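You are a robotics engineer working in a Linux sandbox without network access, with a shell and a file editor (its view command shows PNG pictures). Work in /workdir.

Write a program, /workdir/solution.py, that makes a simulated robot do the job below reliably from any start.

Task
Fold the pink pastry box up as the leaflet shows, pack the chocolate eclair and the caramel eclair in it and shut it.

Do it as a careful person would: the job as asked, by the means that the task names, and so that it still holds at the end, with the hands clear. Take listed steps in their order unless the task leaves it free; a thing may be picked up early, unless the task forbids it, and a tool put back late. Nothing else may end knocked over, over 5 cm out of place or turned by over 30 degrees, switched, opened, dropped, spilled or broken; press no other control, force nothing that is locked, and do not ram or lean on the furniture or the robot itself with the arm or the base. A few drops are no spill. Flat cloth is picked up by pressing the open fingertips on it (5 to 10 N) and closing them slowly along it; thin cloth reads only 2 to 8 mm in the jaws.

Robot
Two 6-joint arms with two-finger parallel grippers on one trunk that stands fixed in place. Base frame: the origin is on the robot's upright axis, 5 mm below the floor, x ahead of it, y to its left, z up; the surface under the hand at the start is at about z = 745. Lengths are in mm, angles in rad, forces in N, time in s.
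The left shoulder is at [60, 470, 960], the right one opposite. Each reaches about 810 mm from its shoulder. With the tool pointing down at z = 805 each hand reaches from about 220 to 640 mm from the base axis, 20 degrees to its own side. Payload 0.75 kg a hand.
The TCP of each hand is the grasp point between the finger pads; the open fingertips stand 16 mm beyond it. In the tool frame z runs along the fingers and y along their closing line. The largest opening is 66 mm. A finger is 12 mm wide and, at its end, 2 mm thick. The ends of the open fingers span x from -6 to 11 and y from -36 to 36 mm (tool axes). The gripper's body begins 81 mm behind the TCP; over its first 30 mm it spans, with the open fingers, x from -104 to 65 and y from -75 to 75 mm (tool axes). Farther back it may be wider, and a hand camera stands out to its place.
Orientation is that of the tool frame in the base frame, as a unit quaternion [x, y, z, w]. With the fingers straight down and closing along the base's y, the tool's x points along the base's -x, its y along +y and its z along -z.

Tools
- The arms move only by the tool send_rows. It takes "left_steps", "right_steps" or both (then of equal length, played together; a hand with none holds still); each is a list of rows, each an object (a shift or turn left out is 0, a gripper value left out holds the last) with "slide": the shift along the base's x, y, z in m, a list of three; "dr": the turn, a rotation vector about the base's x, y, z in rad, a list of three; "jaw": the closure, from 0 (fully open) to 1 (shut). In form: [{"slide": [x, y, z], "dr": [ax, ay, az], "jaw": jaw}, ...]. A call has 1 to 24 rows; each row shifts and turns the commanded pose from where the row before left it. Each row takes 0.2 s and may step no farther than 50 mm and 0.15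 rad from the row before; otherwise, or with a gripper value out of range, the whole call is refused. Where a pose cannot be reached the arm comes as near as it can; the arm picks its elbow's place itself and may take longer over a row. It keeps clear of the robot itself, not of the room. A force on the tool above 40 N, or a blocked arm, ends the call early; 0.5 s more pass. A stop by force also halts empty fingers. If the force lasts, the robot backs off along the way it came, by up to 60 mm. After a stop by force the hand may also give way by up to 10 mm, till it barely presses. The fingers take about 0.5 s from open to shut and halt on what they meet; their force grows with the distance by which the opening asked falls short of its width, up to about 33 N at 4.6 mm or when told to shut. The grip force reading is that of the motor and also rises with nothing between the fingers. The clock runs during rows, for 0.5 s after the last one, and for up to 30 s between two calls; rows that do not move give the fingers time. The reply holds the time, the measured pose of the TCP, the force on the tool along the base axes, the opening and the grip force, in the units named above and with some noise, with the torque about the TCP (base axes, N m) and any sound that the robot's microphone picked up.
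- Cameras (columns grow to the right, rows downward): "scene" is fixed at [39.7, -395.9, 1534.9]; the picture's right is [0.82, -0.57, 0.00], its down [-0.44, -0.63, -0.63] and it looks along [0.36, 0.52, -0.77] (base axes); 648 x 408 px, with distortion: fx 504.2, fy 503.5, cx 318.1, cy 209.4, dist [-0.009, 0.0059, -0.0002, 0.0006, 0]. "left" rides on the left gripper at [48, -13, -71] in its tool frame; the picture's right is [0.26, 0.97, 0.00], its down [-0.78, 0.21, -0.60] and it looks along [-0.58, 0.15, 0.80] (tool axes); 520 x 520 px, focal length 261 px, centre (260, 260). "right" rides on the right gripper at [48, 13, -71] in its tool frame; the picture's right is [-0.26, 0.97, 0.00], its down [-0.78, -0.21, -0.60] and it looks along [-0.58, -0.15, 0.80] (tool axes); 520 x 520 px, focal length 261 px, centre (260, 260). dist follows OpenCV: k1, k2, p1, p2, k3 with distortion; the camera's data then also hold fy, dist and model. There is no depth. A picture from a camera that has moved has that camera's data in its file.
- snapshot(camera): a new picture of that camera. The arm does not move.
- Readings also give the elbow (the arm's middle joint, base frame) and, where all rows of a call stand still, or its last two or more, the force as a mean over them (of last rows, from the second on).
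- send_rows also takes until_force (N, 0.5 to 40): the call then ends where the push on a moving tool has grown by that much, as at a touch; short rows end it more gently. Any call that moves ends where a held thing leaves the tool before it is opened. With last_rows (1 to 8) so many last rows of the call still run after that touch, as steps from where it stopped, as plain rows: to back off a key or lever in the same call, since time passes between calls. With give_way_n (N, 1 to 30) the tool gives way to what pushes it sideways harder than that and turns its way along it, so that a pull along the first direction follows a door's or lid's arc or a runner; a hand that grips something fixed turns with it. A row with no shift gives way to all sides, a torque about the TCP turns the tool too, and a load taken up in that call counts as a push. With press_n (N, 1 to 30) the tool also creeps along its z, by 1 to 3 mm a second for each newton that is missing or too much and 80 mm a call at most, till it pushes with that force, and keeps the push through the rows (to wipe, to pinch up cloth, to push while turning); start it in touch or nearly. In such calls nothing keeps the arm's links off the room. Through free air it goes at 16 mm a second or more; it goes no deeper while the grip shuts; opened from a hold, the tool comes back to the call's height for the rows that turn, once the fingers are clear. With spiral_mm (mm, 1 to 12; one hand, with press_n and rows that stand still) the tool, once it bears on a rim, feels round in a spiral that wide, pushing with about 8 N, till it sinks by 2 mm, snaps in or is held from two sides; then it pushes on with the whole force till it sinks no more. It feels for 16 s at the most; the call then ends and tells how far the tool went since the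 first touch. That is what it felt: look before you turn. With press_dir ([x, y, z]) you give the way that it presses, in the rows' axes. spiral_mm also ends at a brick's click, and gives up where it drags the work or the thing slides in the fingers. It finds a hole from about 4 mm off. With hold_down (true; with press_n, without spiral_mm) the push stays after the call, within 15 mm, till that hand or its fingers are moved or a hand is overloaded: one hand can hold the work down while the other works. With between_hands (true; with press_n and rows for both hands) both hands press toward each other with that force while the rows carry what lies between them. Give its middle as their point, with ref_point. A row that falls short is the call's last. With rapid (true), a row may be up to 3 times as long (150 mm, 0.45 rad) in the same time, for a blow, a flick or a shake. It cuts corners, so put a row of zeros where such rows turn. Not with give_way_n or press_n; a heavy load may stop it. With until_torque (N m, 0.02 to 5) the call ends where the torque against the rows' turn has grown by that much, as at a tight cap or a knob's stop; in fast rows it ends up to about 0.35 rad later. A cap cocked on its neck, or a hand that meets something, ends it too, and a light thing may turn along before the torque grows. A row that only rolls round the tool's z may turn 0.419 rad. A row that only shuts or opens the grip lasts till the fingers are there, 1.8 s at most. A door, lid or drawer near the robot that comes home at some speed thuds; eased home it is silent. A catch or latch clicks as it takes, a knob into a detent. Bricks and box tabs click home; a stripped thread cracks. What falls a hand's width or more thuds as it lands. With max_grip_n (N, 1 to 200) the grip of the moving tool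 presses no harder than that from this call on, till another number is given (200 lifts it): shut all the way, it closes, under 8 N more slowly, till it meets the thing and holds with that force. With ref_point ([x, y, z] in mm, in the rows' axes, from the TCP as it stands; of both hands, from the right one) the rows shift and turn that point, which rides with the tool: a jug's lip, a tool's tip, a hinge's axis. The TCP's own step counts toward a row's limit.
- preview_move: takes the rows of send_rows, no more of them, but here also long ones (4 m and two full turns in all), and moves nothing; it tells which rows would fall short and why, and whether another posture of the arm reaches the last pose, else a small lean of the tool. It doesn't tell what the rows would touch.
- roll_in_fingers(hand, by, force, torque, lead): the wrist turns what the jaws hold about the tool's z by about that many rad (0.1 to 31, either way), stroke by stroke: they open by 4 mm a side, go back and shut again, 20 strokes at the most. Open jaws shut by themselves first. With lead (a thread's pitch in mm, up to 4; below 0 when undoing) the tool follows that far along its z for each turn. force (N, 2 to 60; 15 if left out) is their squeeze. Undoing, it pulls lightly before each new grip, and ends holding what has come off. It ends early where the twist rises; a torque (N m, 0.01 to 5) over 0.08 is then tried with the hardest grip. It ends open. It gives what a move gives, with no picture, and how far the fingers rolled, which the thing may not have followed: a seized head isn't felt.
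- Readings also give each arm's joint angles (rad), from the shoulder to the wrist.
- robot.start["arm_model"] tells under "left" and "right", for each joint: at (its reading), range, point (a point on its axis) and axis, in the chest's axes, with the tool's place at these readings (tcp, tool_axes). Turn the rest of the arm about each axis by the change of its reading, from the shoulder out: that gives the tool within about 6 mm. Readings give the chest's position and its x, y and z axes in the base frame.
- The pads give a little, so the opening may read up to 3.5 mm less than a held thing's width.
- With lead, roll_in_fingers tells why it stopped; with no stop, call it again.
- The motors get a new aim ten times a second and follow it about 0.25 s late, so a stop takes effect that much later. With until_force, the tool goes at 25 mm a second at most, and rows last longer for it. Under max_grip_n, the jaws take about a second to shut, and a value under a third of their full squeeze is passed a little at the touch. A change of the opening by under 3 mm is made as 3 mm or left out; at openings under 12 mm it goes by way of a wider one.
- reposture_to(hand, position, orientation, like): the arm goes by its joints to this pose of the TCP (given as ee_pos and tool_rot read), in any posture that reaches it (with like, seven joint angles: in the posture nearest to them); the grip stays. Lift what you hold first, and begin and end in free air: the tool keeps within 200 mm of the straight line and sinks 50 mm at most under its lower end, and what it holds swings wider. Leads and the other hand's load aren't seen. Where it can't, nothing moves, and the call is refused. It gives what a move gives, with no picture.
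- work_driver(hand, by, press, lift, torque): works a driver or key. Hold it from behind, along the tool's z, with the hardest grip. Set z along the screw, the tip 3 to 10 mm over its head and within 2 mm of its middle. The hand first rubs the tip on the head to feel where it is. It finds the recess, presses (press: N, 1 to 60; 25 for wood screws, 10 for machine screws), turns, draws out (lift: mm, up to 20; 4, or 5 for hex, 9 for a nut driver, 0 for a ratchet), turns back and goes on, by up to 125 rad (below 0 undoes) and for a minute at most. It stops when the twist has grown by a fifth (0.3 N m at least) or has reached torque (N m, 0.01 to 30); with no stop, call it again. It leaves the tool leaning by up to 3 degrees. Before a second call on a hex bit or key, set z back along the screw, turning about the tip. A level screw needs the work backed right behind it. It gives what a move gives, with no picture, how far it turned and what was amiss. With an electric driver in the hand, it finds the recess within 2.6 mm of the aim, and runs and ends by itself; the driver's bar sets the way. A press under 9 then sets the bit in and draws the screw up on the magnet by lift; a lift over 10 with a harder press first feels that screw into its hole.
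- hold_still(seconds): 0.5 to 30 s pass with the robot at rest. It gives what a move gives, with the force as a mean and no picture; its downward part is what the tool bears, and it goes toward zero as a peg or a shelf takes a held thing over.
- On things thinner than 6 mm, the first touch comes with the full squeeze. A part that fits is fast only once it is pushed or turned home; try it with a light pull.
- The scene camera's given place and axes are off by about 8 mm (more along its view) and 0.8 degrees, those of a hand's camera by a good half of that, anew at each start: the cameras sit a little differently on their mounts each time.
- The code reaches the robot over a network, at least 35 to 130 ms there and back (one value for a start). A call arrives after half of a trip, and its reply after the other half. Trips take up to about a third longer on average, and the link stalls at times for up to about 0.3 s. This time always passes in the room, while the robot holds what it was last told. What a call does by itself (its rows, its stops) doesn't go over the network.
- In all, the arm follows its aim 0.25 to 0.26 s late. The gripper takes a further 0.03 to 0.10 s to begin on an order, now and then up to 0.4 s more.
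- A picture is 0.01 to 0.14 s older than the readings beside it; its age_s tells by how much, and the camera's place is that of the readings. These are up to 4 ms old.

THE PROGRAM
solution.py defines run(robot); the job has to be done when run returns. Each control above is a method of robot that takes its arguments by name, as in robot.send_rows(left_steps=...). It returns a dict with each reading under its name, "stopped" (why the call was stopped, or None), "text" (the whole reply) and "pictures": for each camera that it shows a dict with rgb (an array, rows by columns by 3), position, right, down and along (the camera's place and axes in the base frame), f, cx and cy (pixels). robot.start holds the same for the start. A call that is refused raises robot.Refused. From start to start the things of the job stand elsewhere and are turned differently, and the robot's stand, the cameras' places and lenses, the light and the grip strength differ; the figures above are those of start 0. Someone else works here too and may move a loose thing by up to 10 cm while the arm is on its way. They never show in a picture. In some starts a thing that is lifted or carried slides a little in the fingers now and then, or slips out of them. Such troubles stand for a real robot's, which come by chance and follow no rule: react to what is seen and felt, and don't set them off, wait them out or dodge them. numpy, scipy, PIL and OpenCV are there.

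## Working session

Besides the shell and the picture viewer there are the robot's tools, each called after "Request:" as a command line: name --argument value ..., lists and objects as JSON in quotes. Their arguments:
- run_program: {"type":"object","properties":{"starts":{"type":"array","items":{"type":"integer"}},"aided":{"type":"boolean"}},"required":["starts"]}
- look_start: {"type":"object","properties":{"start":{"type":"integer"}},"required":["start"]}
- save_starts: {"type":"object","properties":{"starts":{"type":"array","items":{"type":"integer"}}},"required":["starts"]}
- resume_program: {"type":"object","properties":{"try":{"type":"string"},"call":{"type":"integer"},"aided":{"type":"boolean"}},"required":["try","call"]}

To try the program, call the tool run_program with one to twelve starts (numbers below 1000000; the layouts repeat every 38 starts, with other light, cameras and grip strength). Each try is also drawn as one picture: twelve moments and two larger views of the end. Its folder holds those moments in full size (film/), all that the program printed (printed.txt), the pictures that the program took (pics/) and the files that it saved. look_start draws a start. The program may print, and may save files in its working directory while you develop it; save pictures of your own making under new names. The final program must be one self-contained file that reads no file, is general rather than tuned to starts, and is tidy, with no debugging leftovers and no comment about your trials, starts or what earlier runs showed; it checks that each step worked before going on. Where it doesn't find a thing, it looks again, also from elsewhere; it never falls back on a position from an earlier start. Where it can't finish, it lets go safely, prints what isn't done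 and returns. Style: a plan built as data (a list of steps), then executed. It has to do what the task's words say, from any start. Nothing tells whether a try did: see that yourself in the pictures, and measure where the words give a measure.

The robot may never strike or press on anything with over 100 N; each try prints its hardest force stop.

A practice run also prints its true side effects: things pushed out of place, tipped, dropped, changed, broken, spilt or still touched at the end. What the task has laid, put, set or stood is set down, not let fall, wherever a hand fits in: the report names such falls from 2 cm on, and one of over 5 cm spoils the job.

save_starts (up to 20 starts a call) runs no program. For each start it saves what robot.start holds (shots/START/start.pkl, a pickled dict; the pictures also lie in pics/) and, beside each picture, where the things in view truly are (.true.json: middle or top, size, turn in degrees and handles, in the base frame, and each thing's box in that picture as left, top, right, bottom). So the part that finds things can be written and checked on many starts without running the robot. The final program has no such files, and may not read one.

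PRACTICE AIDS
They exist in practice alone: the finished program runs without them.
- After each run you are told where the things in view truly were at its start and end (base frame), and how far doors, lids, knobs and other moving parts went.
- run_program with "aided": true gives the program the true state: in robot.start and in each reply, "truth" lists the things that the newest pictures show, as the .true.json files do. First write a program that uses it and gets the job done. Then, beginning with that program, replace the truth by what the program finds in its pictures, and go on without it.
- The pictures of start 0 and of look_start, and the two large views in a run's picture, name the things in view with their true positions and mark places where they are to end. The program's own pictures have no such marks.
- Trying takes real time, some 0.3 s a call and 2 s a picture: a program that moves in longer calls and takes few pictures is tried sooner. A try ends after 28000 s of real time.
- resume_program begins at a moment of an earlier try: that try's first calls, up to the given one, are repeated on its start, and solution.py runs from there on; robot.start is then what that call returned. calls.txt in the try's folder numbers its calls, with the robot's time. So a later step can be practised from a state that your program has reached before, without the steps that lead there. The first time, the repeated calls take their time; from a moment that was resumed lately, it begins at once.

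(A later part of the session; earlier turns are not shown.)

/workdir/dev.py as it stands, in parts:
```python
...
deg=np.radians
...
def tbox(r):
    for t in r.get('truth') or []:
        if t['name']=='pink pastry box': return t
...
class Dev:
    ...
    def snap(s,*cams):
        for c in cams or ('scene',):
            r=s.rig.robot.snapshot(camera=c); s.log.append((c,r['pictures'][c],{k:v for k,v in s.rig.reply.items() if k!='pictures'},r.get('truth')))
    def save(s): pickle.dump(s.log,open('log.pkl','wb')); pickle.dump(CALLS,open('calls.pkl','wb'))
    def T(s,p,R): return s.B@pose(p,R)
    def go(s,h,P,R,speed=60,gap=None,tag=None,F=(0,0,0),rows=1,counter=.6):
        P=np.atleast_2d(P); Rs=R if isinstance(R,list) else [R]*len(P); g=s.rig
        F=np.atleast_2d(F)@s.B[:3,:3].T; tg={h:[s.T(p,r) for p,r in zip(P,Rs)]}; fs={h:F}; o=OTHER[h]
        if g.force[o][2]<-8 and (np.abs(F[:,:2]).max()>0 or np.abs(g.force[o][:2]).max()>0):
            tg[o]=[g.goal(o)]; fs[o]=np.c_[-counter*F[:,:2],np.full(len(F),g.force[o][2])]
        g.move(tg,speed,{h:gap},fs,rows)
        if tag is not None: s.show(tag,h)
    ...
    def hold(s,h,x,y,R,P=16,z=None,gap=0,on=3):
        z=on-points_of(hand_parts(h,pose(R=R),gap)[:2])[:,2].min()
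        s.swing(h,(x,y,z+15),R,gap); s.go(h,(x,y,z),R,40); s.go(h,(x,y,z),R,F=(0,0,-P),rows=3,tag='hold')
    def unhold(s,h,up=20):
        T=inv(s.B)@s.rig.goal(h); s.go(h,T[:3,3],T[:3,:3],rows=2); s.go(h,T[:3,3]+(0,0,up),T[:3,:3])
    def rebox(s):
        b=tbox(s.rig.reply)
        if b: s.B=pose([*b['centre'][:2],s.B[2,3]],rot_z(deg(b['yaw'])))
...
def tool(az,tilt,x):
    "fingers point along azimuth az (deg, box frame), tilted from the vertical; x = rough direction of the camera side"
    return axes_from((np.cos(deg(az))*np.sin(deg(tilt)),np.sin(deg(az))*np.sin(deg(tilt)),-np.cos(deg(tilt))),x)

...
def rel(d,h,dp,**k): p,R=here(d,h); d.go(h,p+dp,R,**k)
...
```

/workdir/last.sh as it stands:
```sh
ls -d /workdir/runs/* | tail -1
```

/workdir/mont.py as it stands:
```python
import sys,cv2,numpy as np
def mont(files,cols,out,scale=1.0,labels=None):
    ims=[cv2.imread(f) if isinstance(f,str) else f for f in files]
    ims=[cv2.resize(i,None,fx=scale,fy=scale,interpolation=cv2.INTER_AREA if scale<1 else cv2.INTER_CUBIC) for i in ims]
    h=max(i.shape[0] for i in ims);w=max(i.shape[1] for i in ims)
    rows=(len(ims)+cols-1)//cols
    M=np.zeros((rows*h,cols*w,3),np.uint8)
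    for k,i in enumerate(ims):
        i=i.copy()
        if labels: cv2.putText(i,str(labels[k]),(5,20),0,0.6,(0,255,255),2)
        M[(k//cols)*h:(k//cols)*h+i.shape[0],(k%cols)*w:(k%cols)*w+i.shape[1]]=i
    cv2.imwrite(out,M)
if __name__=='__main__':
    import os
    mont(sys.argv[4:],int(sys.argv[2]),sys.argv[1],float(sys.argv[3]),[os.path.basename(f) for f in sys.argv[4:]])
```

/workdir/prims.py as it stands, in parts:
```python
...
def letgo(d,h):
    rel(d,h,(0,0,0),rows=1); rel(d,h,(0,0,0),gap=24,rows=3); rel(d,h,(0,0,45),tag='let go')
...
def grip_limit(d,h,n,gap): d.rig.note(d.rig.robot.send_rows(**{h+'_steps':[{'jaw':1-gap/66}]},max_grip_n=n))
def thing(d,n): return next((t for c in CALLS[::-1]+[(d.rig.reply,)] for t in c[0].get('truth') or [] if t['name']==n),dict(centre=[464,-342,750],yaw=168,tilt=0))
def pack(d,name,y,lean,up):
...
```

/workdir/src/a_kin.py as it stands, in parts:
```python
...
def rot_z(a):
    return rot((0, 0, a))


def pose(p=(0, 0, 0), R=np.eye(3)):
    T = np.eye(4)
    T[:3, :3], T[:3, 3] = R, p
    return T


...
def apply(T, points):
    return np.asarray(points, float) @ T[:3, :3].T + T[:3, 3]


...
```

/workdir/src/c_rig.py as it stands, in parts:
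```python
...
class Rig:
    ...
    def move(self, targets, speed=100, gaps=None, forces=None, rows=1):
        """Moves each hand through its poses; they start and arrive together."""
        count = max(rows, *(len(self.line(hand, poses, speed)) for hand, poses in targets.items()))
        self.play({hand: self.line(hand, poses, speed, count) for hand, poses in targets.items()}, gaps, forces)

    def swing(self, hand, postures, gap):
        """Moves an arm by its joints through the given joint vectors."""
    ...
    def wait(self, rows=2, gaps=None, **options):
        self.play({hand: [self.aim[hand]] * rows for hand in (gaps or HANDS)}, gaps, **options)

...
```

View /workdir/v/a.png

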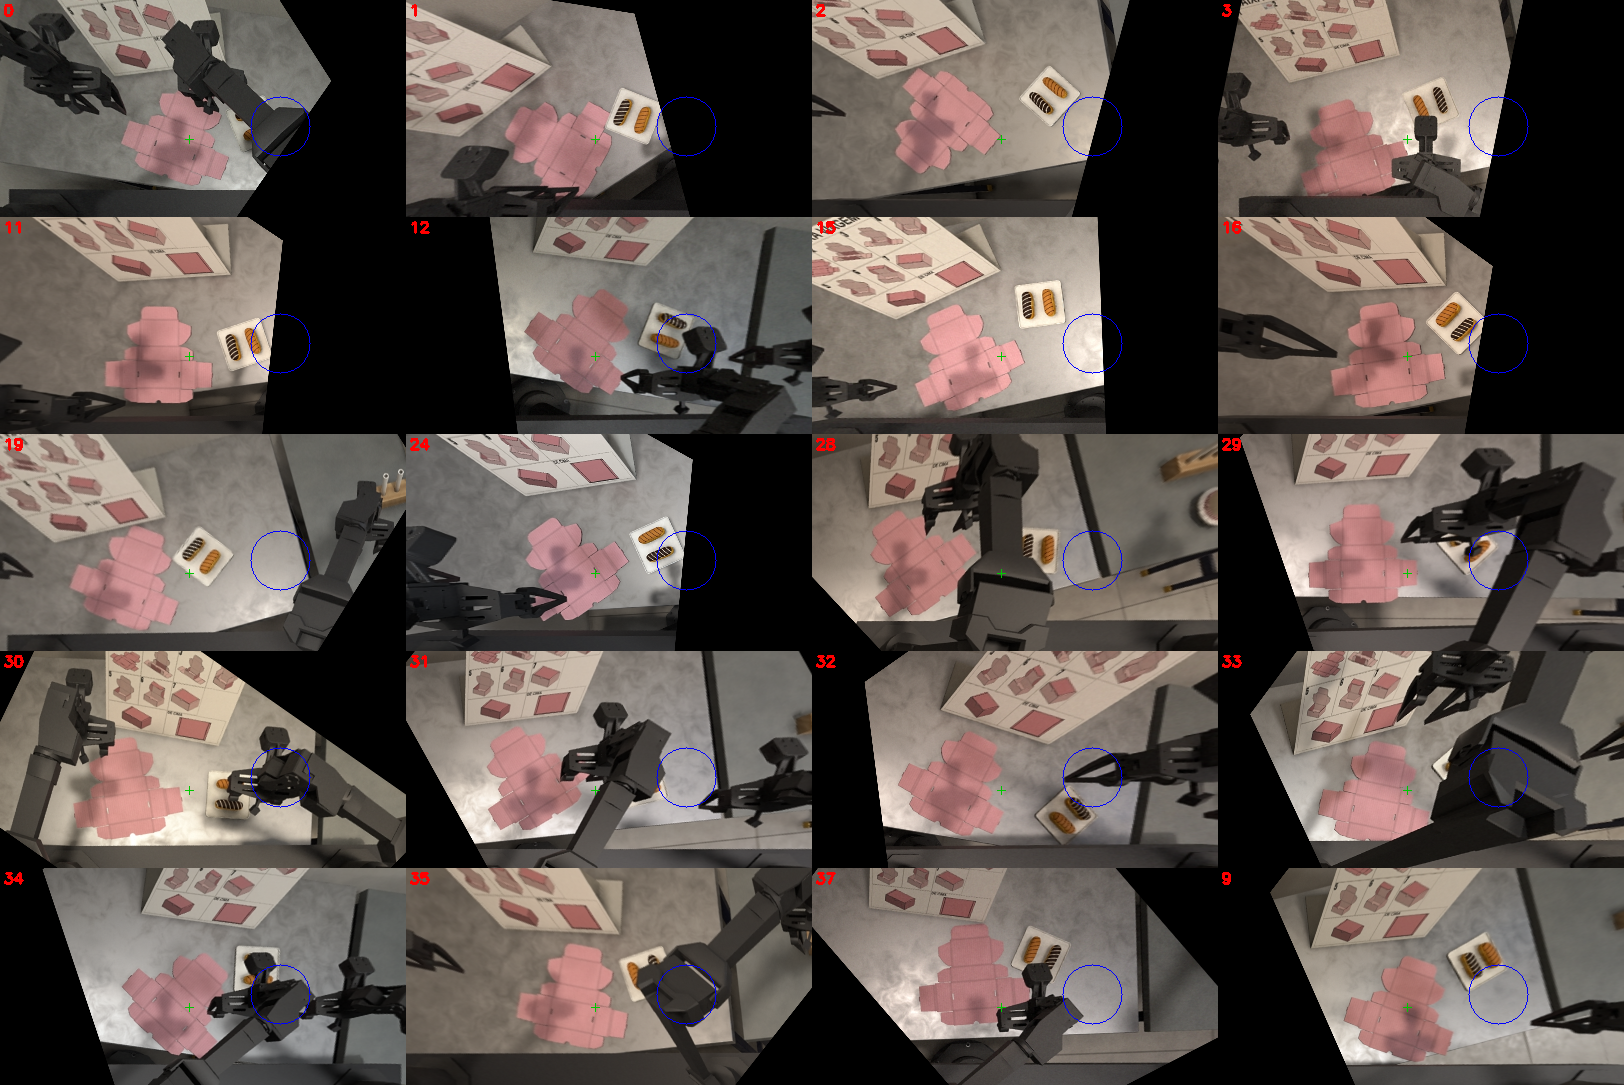

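```bash
cd /workdir; cat > solution.py <<'E'
import sys; sys.path.insert(0,'/workdir')
from prims import *
def run(robot):
  d=Dev(robot); g=d.rig; L,Rt='left','right'
  try:
    sg=1
    for tag,R,gap,P,v in(('vert open 12',tool(0,5,(-1,0,0)),66,12,50),('vert open 4',tool(0,5,(-1,0,0)),66,4,50),('vert shut 6',tool(0,5,(-1,0,0)),0,6,50),('vert shut 6 fast',tool(0,5,(-1,0,0)),0,6,150),
        ('30 camup',tool(0,30,(1,0,1)),0,6,50),('30 camup',tool(0,30,(1,0,1)),0,6,50),('30 camdown',tool(0,30,(-1,0,0)),0,6,50),('30 camdown',tool(0,30,(-1,0,0)),0,6,50),('30 side',tool(0,30,(0,-1,0)),0,6,50),('30 side',tool(0,30,(0,-1,0)),0,6,50)):
      d.hold(L,-30,0,R,P,gap=gap); d.snap('scene'); g.wait(1); b0=np.array(tbox(g.reply)['centre']); p0=g.tip(L)[:3,3]
      rel(d,L,(-sg*60,0,0),speed=v,F=(0,0,-P)); print('RES',tag,(g.tip(L)[:3,3]-p0).round(),tbox(g.reply)['centre']-b0,g.reply['left_ft_force']); d.unhold(L); d.rebox(); sg=-sg
    d.swing(Rt,(300,60,150),tool(180,5,(1,0,0)),66); d.snap(Rt); g.wait(1); t=thing(d,'white eclair tray'); print(t)
    d.B=pose([*t['centre'][:2],d.B[2,3]],rot_z(deg(t['yaw']))); g.move({Rt:[d.T((0,79,60),tool(0,0,(-1,0,0)))]},gaps={Rt:66}); d.snap(Rt)
    R=tool(0,15,(-1,0,0)); d.go(Rt,(0,79,20),R,gap=24); d.go(Rt,(0,79,5),R,20,F=(0,0,-2),tag='rim'); d.snap(Rt); rel(d,Rt,(0,0,0),gap=0,rows=5,F=(0,0,-1),tag='pinched'); print(g.gap(Rt))
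    for dp in((-50,0,0),(0,60,0),(50,-60,0)):
      rel(d,Rt,dp,F=(0,0,-1),tag='moved'); t=thing(d,'white eclair tray'); print('RES',apply(inv(d.B),t['centre']),t['yaw'],g.gap(Rt))
    letgo(d,Rt)
  finally: d.save()
E
sed -i "s/dict(centre=\[464,-342,750\],yaw=168,tilt=0)/dict(centre=[471,-304,750],yaw=80,tilt=0)/" prims.py; python3 fake.py 36 2>&1 | tail -4
```

```text
  File "/workdir/solution.py", line 9, in run
    d.hold(L,-30,0,R,P,gap=gap); d.snap('scene'); g.wait(1); b0=np.array(tbox(g.reply)['centre']); p0=g.tip(L)[:3,3]
                                                                         ~~~~~~~~~~~~~^^^^^^^^^^
TypeError: 'NoneType' object is not subscriptable
```

Request:
run_program --starts '[36]' --aided true

```text
start 36: the program ran to its end; ended at 114 s after 99 calls; force stops 0; side effects: none; picture: runs/055_start36/film.png
truly, at the start (base frame, mm): pink pastry box middle [356.0, 6.0, 735.0], turned -98.0 degrees; chocolate eclair middle [464.0, -342.0, 750.0], turned 168.0 degrees; pink pastry box inside top [360.0, 6.0, 736.0], turned -98.0 degrees; caramel eclair middle [477.0, -267.0, 750.0], turned 172.0 degrees; pink pastry box front wall middle [278.0, 16.0, 735.0], turned to 0.0 degrees (shut 90.0, open 0.0); pink pastry box back wall middle [435.0, -4.0, 735.0], turned to -0.0 degrees (shut 90.0, open 0.0); pink pastry box left outer wall middle [371.0, 116.0, 735.0], turned to -0.0 degrees (shut 90.0, open 0.0); pink pastry box left front ear middle [293.0, 118.0, 735.0], turned to -0.0 degrees (shut 90.0, open 0.0); pink pastry box left back ear middle [447.0, 97.0, 735.0], turned to 0.0 degrees (shut 90.0, open 0.0); pink pastry box right outer wall middle [341.0, -104.0, 735.0], turned to -0.0 degrees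 (shut 90.0, open 0.0); pink pastry box left wall top middle [375.0, 147.0, 735.0], turned to -0.0 degrees (shut 90.0, open 0.0); pink pastry box right front ear middle [266.0, -85.0, 735.0], turned to -0.0 degrees (shut 90.0, open 0.0); pink pastry box right back ear middle [420.0, -106.0, 735.0], turned to 0.0 degrees (shut 90.0, open 0.0); pink pastry box right wall top middle [337.0, -135.0, 735.0], turned to -0.0 degrees (shut 90.0, open 0.0); pink pastry box left inner wall middle [379.0, 176.0, 735.0], turned to -0.0 degrees (shut 90.0, open 0.0); pink pastry box lid middle [511.0, -15.0, 735.0], turned to -0.0 degrees (shut 90.0, open 0.0)
truly, at the end (base frame, mm): pink pastry box middle [360.0, -14.0, 735.0], turned -93.0 degrees; chocolate eclair middle [456.0, -344.0, 750.0], turned 164.0 degrees; pink pastry box inside top [364.0, -14.0, 736.0], turned -93.0 degrees; caramel eclair middle [474.0, -268.0, 750.0], turned 169.0 degrees; pink pastry box front wall middle [281.0, -10.0, 735.0], turned to 0.1 degrees (shut 90.0, open 0.0); pink pastry box back wall middle [439.0, -19.0, 735.0], turned to -0.0 degrees (shut 90.0, open 0.0); white eclair tray middle [471.0, -304.0, 737.0], turned 79.0 degrees; pink pastry box left outer wall middle [366.0, 97.0, 735.0], turned to -0.0 degrees (shut 90.0, open 0.0); pink pastry box left front ear middle [288.0, 92.0, 735.0], turned to 0.0 degrees (shut 90.0, open 0.0); pink pastry box left back ear middle [443.0, 84.0, 735.0], turned to 0.1 degrees (shut 90.0, open 0.0); pink pastry box right outer wall middle [353.0, -125.0, 735.0], turned to 0.0 degrees (shut 90.0, open 0.0); pink pastry box right inner wall middle [350.0, -186.0, 735.0], turned to -0.0 degrees (shut 90.0, open 0.0); pink pastry box left wall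 top middle [368.0, 127.0, 735.0], turned to 0.0 degrees (shut 90.0, open 0.0); pink pastry box right front ear middle [276.0, -112.0, 735.0], turned to 0.0 degrees (shut 90.0, open 0.0); pink pastry box right back ear middle [431.0, -121.0, 735.0], turned to 0.0 degrees (shut 90.0, open 0.0); pink pastry box right wall top middle [352.0, -156.0, 735.0], turned to -0.0 degrees (shut 90.0, open 0.0)
truly, parts that move: pink pastry box front wall turns from 90 (shut) to 0 (open) degrees: 0 at the start, 0 to 0.1 on the way, 0.1 at the end; pink pastry box back wall turns from 90 (shut) to 0 (open) degrees: -0 at the start, -0 to -0 on the way, -0 at the end; pink pastry box left outer wall turns from 90 (shut) to 0 (open) degrees: -0 at the start, -0 to -0 on the way, -0 at the end; pink pastry box left front ear turns from 90 (shut) to 0 (open) degrees: -0 at the start, -0 to -0 on the way, 0 at the end; pink pastry box left back ear turns from 90 (shut) to 0 (open) degrees: 0 at the start, 0 to 0.1 on the way, 0.1 at the end; pink pastry box right outer wall turns from 90 (shut) to 0 (open) degrees: -0 at the start, -0 to 0.1 on the way, 0 at the end; pink pastry box left wall top turns from 90 (shut) to 0 (open) degrees: -0 at the start, -0 to -0 on the way, 0 at the end; pink pastry box right front ear turns from 90 (shut) to 0 (open) degrees: -0 at the start, -0 to -0 on the way, 0 at the end
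```

```bash
cd /workdir; grep -v ^hold $(./last.sh)/out.txt; python3 mont.py v/a.png 3 1 $(ls $(./last.sh)/pics/*right.png | tail -3)
```

```text
RES vert open 12 [ 4. 56.  1.] [ 4. 44.  0.] [3.0, -7.4, 5.5]
RES vert open 4 [ -8. -53.   0.] [ -4. -44.   0.] [-3.1, 9.1, 8.4]
RES vert shut 6 [ 3. 58.  0.] [ 0. 33.  0.] [4.4, -6.8, 0.7]
RES vert shut 6 fast [ -4. -53.  -0.] [ -1. -46.   0.] [-2.5, 8.4, 7.9]
RES 30 camup [ 3. 58.  0.] [ 2. 42.  0.] [3.2, -4.4, 2.1]
RES 30 camup [ -6. -55.   0.] [ -4. -53.   0.] [-2.9, 6.9, 9.3]
RES 30 camdown [ 5. 60.  0.] [ 3. 44.  0.] [3.4, -6.4, 0.8]
RES 30 camdown [ -5. -55.  -0.] [ -2. -52.   0.] [-2.8, 7.8, 10.2]
RES 30 side [ 3. 59.  0.] [ 2. 47.  0.] [3.8, -5.3, -0.4]
RES 30 side [ -7. -54.  -0.] [ -4. -51.   0.] [-3.2, 8.1, 10.1]
{'centre': [471, -304, 750], 'yaw': 80, 'tilt': 0}
rim t=103 r[-1.2 79.8 6 ] e[-1.2 0.8 1 ] F[-1 1 8] g23 box[246 163 2] -97/0
pinched t=105 r[-0.1 78.4 6.5] e[-0.1 -0.6 1.5] F[1 1 -1] g2
2.1
moved t=106 r[-49.1 78.8 6.3] e[0.9 -0.2 1.3] F[4 -5 -2] g2
RES [-46.69  -0.11   4.  ] 81.0 2.1
moved t=108 r[-50.6 137.4 6.4] e[-0.6 -1.6 1.4] F[3 -6 -2] g2
RES [-49.87  58.23   4.  ] 80.0 2.1
moved t=110 r[-1.3 79.7 6.3] e[-1.3 0.7 1.3] F[-4 6 6] g2 box[266 160 2] -93/0
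RES [-2.32  1.62  4.  ] 79.0 2.1
let go t=114 r[0.2 79.2 49.3] e[0.2 0.2 -0.7] F[0 1 -4] g24
```

View /workdir/v/a.png

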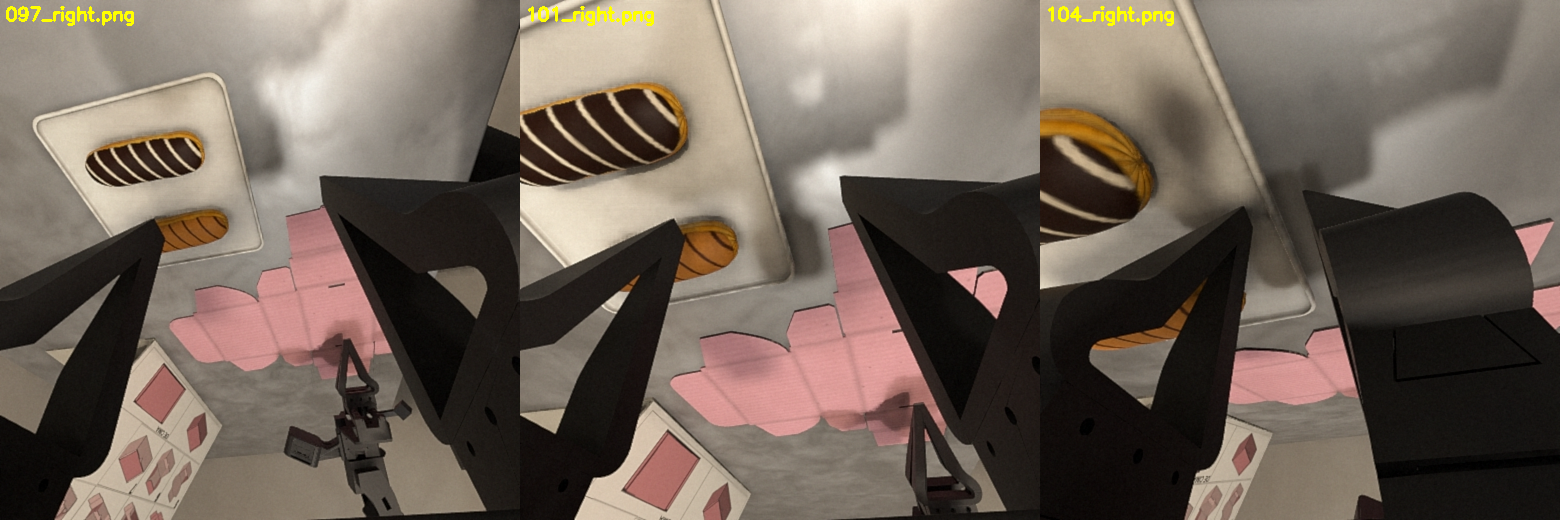

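```bash
cd /workdir && ls && wc -l src/*.py dev.py prims.py fake.py
```

```text
__pycache__
cal.pkl
calls.py
dev.py
dev0.py
exp_back.py
exp_ears.py
exp_front.py
exp_side.py
fake.py
fing.pkl
fing.py
flat.pkl
flat.py
flat2.py
fric.py
geo.py
gm.py
ident.py
ident2.py
ident3.py
ids.pkl
jq.py
kp.py
last.sh
lay.py
mkcal.py
mont.py
o1.py
o2.py
o3.py
o4.py
o5.py
opt.py
pics
prims.py
rect.py
runs
shots
soft.py
solution.py
src
start0
summ.py
top.py
v
  207 src/a_kin.py
   49 src/b_shape.py
   57 src/b_tbox.py
  198 src/c_rig.py
  125 dev.py
  178 prims.py
   24 fake.py
  838 total
```

```bash
cd /workdir && cat src/a_kin.py src/b_shape.py src/b_tbox.py
```

```text
"""Fold the pastry box, pack both eclairs and shut it. Lengths are in mm, angles in rad unless named otherwise."""
import heapq
import re

import cv2
import numpy as np
from scipy.ndimage import map_coordinates
from scipy.optimize import least_squares
from scipy.spatial import ConvexHull
from scipy.spatial.transform import Rotation

# ---------------------------------------------------------------- geometry

HANDS = ("left", "right")
SIDE = {"left": 1, "right": -1}
OTHER = {"left": "right", "right": "left"}


def vec(*values):
    return np.array(values, float)


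def unit(v):
    v = np.asarray(v, float)
    return v / np.linalg.norm(v, axis=-1, keepdims=True)


def rot(v):
    return cv2.Rodrigues(np.asarray(v, float))[0]


def rotvec(R):
    return Rotation.from_matrix(R).as_rotvec()


def rot_y(a):
    return rot((0, a, 0))


def rot_z(a):
    return rot((0, 0, a))


def pose(p=(0, 0, 0), R=np.eye(3)):
    T = np.eye(4)
    T[:3, :3], T[:3, 3] = R, p
    return T


def nudge(x):
    return pose(x[:3], rot(x[3:6]))


def inv(T):
    return pose(-T[:3, :3].T @ T[:3, 3], T[:3, :3].T)


def apply(T, points):
    return np.asarray(points, float) @ T[:3, :3].T + T[:3, 3]


def difference(A, B):
    """Shift and turn that lead from pose B to pose A."""
    return np.r_[A[:3, 3] - B[:3, 3], rotvec(A[:3, :3] @ B[:3, :3].T)]


def blend(A, B, t):
    d = difference(B, A) * t
    return pose(A[:3, 3] + d[:3], rot(d[3:]) @ A[:3, :3])


def yaw_of(T):
    return np.arctan2(T[1, 0], T[0, 0])


def wrap(a):
    return (a + np.pi) % (2 * np.pi) - np.pi


def axes_from(z, x):
    z = unit(z)
    x = unit(np.asarray(x, float) - z * np.dot(x, z))
    return np.column_stack([x, np.cross(z, x), z])


# ---------------------------------------------------------------- arms

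JOINT_LOW = vec(-3.054, -1.815, 0.035, -3.054, -1.832, -3.054)
JOINT_HIGH = vec(3.054, 1.2217, 3.106, 3.054, 2.199, 3.054)
UPPER_ARM, ELBOW_CRANK, FOREARM, WRIST_TO_TCP = 305.85, 0.19595, 300.0, 199.7
STRAIGHTEST = 0.4
SOFTNESS = vec(7, 4.2, 2.7, 12, 6, 20) / 1000
LOAD_FRICTION = vec(0, 1.25, 1.7, 0, 0, 0) / 1000
TIP = pose((3.2, 0, 16.3))
OPEN = 66.0


def shoulder(hand):
    return vec(60, 470 * SIDE[hand], 960)


def links(hand, q):
    """Elbow, wrist and TCP pose of the nominal arm."""
    m = -SIDE[hand]
    waist = rot_z(m * q[0])
    elbow = shoulder(hand) + waist @ rot_y(q[1] + ELBOW_CRANK)[:, 2] * UPPER_ARM
    fore = waist @ rot_y(q[1] + q[2])
    wrist = elbow + fore[:, 2] * FOREARM
    R = fore @ rot_z(m * q[3]) @ rot_y(q[4]) @ rot_z(m * q[5])
    return elbow, wrist, pose(wrist + R[:, 2] * WRIST_TO_TCP, R)


def forward(hand, q):
    return links(hand, q)[2]


def inverse(hand, T):
    """Joint angles of the nominal arm for a TCP pose, or None beyond its reach."""
    m = -SIDE[hand]
    w = T[:3, 3] - T[:3, 2] * WRIST_TO_TCP - shoulder(hand)
    d = np.linalg.norm(w)
    if d >= UPPER_ARM + FOREARM:
        return None
    azimuth = np.arctan2(w[1], w[0])
    lean = np.arctan2(np.hypot(w[0], w[1]), w[2]) - np.arccos((UPPER_ARM**2 + d * d - FOREARM**2) / (2 * UPPER_ARM * d))
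    bend = np.arccos((d * d - UPPER_ARM**2 - FOREARM**2) / (2 * UPPER_ARM * FOREARM))
    M = (rot_z(azimuth) @ rot_y(lean + bend)).T @ T[:3, :3]
    return vec(m * azimuth, lean - ELBOW_CRANK, bend + ELBOW_CRANK, m * np.arctan2(M[1, 2], M[0, 2]),
               np.arccos(np.clip(M[2, 2], -1, 1)), m * np.arctan2(M[2, 1], -M[2, 0]))


def joint_lines(hand, q):
    """A point on each joint's axis, and the axis."""
    m = -SIDE[hand]
    elbow, wrist, T = links(hand, q)
    waist = rot_z(m * q[0])
    fore = waist @ rot_y(q[1] + q[2])
    points = np.array([shoulder(hand), shoulder(hand), elbow, wrist, wrist, wrist])
    return points, np.array([(0, 0, m), waist[:, 1], waist[:, 1], m * fore[:, 2],
                             (fore @ rot_z(m * q[3]))[:, 1], m * T[:3, 2]])


def weight_torques(hand, q):
    """Rough torques (N m) that the arm's own weight puts on its joints."""
    elbow, wrist, T = links(hand, q)
    points, axes = joint_lines(hand, q)
    torques = np.zeros(6)
    for newtons, centre, joints in ((7.8, 0.3 * points[0] + 0.7 * elbow, 2), (7.4, 0.45 * elbow + 0.55 * wrist, 3),
                                    (7.4, wrist + T[:3, :3] @ (-12, 0, 75), 6)):
        torques[:joints] += (np.cross(centre - points, (0, 0, -newtons)) * axes).sum(1)[:joints] / 1000
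    return torques


def jacobian(hand, q):
    """Shift and turn of the fingertips for each joint's turn."""
    points, axes = joint_lines(hand, q)
    return np.hstack([np.cross(axes, (forward(hand, q) @ TIP)[:3, 3] - points), axes]).T


def nominal_mount(hand):
    s = SIDE[hand]
    return pose((49.3, -12 * s, -71.2), axes_from((-0.577, 0.1525 * s, 0.802), (0.256 * s, 0.967, 0)))


class Arm:
    """One arm's calibration: it relates joint readings to where the fingertips truly are."""

    def __init__(self, hand):
        self.hand = hand
        self.offsets = np.zeros(6)
        self.base = np.eye(4)
        self.mount = nominal_mount(hand)
        self.friction = vec(2.7, 10, 2.5, 2.5, 4, 3) / 1000
        self.sag = vec(0, 3.25, 1.8, 10, 8, 0) / 1000
        self.bias = np.zeros(6)

    def tip(self, q):
        return self.base @ forward(self.hand, q + self.offsets) @ TIP

    def camera(self, q):
        return self.base @ forward(self.hand, q + self.offsets) @ self.mount

    def postures(self, tip, margin=0.04):
        """All joint readings that put the fingertips at a pose."""
        q = inverse(self.hand, inv(self.base) @ tip @ inv(TIP))
        if q is None or q[2] < STRAIGHTEST:
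            return []
        both = [q - self.offsets, np.r_[q[:3], wrap(q[3] + np.pi), -q[4], wrap(q[5] + np.pi)] - self.offsets]
        return [q for q in both if (q > JOINT_LOW + margin).all() and (q < JOINT_HIGH - margin).all()]

    def follow(self, tip, last):
        """Joint readings close to the last ones for a pose. At limits and at a straight wrist the turn gives way."""
        target = inv(self.base) @ tip
        weights = vec(10, 10, 10, 50, 50, 50)
        steady = vec(0.1, 0.1, 0.1, 5, 0.1, 0.1)
        low, high = np.maximum(JOINT_LOW + 0.04, (-9, -9, STRAIGHTEST, -9, -9, -9)), JOINT_HIGH - 0.04
        q = last.copy()
        for _ in range(12):
            J = jacobian(self.hand, q + self.offsets) * weights[:, None]
            miss = difference(target, forward(self.hand, q + self.offsets) @ TIP)
            over = q - np.clip(q, low, high)
            wall = 1e6 * (over != 0)
            step = np.linalg.solve(J.T @ J + np.diag(steady**2 + wall), J.T @ (miss * weights) - steady**2 * (q - last) - wall * over)
            q += step / max(1, np.abs(step).max() / 0.25)
            if np.abs(step).max() < 1e-3:
                break
        return q, difference(tip, self.tip(q))


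# ---------------------------------------------------------------- clearances

def block(x, y, z):
    return np.array([(a, b, c) for a in x for b in y for c in z], float)


class Solid:
    """A convex part, given as its faces' planes and as points along its edges."""

    def __init__(self, corners, step=9.0):
        hull = ConvexHull(corners)
        self.corners = corners
        self.planes = np.unique(hull.equations.round(4), axis=0)
        edges = {tuple(sorted((face[i - 1], face[i]))) for face in hull.simplices for i in range(3)}
        self.points = np.unique(np.vstack([
            np.linspace(corners[a], corners[b], 2 + int(np.linalg.norm(corners[a] - corners[b]) / step)) for a, b in edges]), axis=0)

    def distance(self, points):
        return (points @ self.planes[:, :3].T + self.planes[:, 3]).max(-1)


FINGER = np.vstack([block((-5, 5), (0, 2), (0,)), block((-23, 15), (5, 22), (-50,)),
                    block((-30, 27), (6, 26), (-65,)), block((-22, 18), (6, 26), (-92,))])
FINGERS = {side: Solid(FINGER * (1, side, 1), 5.0) for side in (-1, 1)}
HAND_BODY = {hand: [Solid(block(*extent), 14.0) for extent in (
    ((-20, 20), (-76, 76), (-120, -92)), ((18, 63), (-12 * SIDE[hand] - 13, -12 * SIDE[hand] + 13), (-113, -87)),
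    ((-117, -58), (-31, 31), (-155, -107)), ((-60, 20), (-22, 22), (-160, -105)), ((-32, 32), (-32, 32), (-240, -150)))]
    for hand in HANDS}
STAND = Solid(block((-250, 175), (-605, 605), (795, 837)), 2000)


def hand_parts(hand, T, gap):
    """The fingers and then the body of a hand, each with its pose."""
    return ([(FINGERS[side], T @ pose((0, side * gap / 2, 0))) for side in (-1, 1)]
            + [(solid, T) for solid in HAND_BODY[hand]])


def points_of(parts):
    return np.vstack([apply(T, solid.points) for solid, T in parts])


def distance_to(parts, points):
    return np.min([solid.distance(apply(inv(T), points)) for solid, T in parts], axis=0)


def hands_apart(a, b):
    return min(distance_to(a, points_of(b)).min(), distance_to(b, points_of(a)).min())


# ---------------------------------------------------------------- the box
# Box frame: the origin is under the floor's middle, x runs to the right, y toward the lid and z up.

CARD = 3.0


class Panel:
    """A convex piece of the blank, given as it lies flat, and the crease that joins it to its parent."""

    def __init__(self, parent, crease, outline):
        self.parent = parent
        self.outline = np.array(outline, float)
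        self.pivot = vec(*crease, CARD / 2)
        self.axis = np.cross(unit((*crease, 0)), (0, 0, 1)) if parent else None
        self.solid = Solid(np.vstack([np.c_[self.outline, np.full(len(outline), z)] for z in (0, CARD)]))
        low, high = self.outline.min(0), self.outline.max(0)
        grid = block(np.arange(low[0] + 4, high[0], 9), np.arange(low[1] + 4, high[1], 9), (CARD / 2,))
        rim = np.vstack([np.linspace(a, b, 2 + int(np.linalg.norm(a - b) / 5)) for a, b in zip(self.outline, np.roll(self.outline, 1, 0))])
        self.points = np.vstack([grid[self.solid.distance(grid) < 0], np.c_[rim, np.full(len(rim), CARD / 2)]])


def mirrored(half):
    return half + [(-x, y) for x, y in reversed(half)]


PANELS = {
    "floor": Panel(None, (0, 0), mirrored([(83.2, -51.5), (83.2, 51.5)])),
    "front": Panel("floor", (0, -51.5), mirrored([(80, -106.5), (80, -51.5)])),
    "back": Panel("floor", (0, 51.5), mirrored([(80, 51.5), (80, 106.5)])),
    "lid": Panel("back", (0, 106.5), mirrored([(71.9, 106.5), (71.9, 206.1)])),
    "flap": Panel("lid", (0, 206.1), mirrored([(67.3, 206.1), (67.2, 233.7), (65.4, 241.4), (60.8, 248), (54.5, 252.4), (46.5, 254.5)])),
}
PANELS.update({
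    f"{hand} {name}": Panel(parent.format(hand), vec(-SIDE[hand] * crease, 0), np.array(outline) * (-SIDE[hand], 1))
    for hand in HANDS for name, parent, crease, outline in (
        ("front ear", "front", 80, [(80, -104.5), (102, -103.1), (127.3, -88.7), (127.3, -58.9), (122.4, -54.6), (80, -55)]),
        ("back ear", "back", 80, [(80, 55), (122.4, 54.6), (127.3, 58.9), (127.3, 88.7), (102, 103.1), (80, 104.5)]),
        ("outer", "floor", 83.2, [(83.2, -53), (138.3, -53), (138.3, 53), (83.2, 53)]),
        ("top", "{} outer", 138.3, [(138.3, -49), (145.1, -48.7), (145.1, 48.7), (138.3, 49)]),
        ("inner", "{} top", 145.1, [(145.1, -48.7), (198.1, -46), (198.1, 46), (145.1, 48.7)]),
        ("wing", "lid", 71.9, [(71.9, 108.8), (83.6, 112.1), (94.1, 119), (106.5, 132.7), (117.8, 151.3), (117.7, 183.4), (71.9, 199.5)]))})


def folded(angles):
    """Each panel's pose in the box frame, for crease angles in degrees."""
    frames = {"floor": np.eye(4)}
    for name, panel in PANELS.items():
        if panel.parent:
            R = rot(panel.axis * np.radians(angles.get(name, 0)))
            frames[name] = frames[panel.parent] @ pose(panel.pivot - R @ panel.pivot, R)
    return frames


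def box_points(place, angles):
    return np.vstack([apply(place @ T, PANELS[name].points) for name, T in folded(angles).items()])
```

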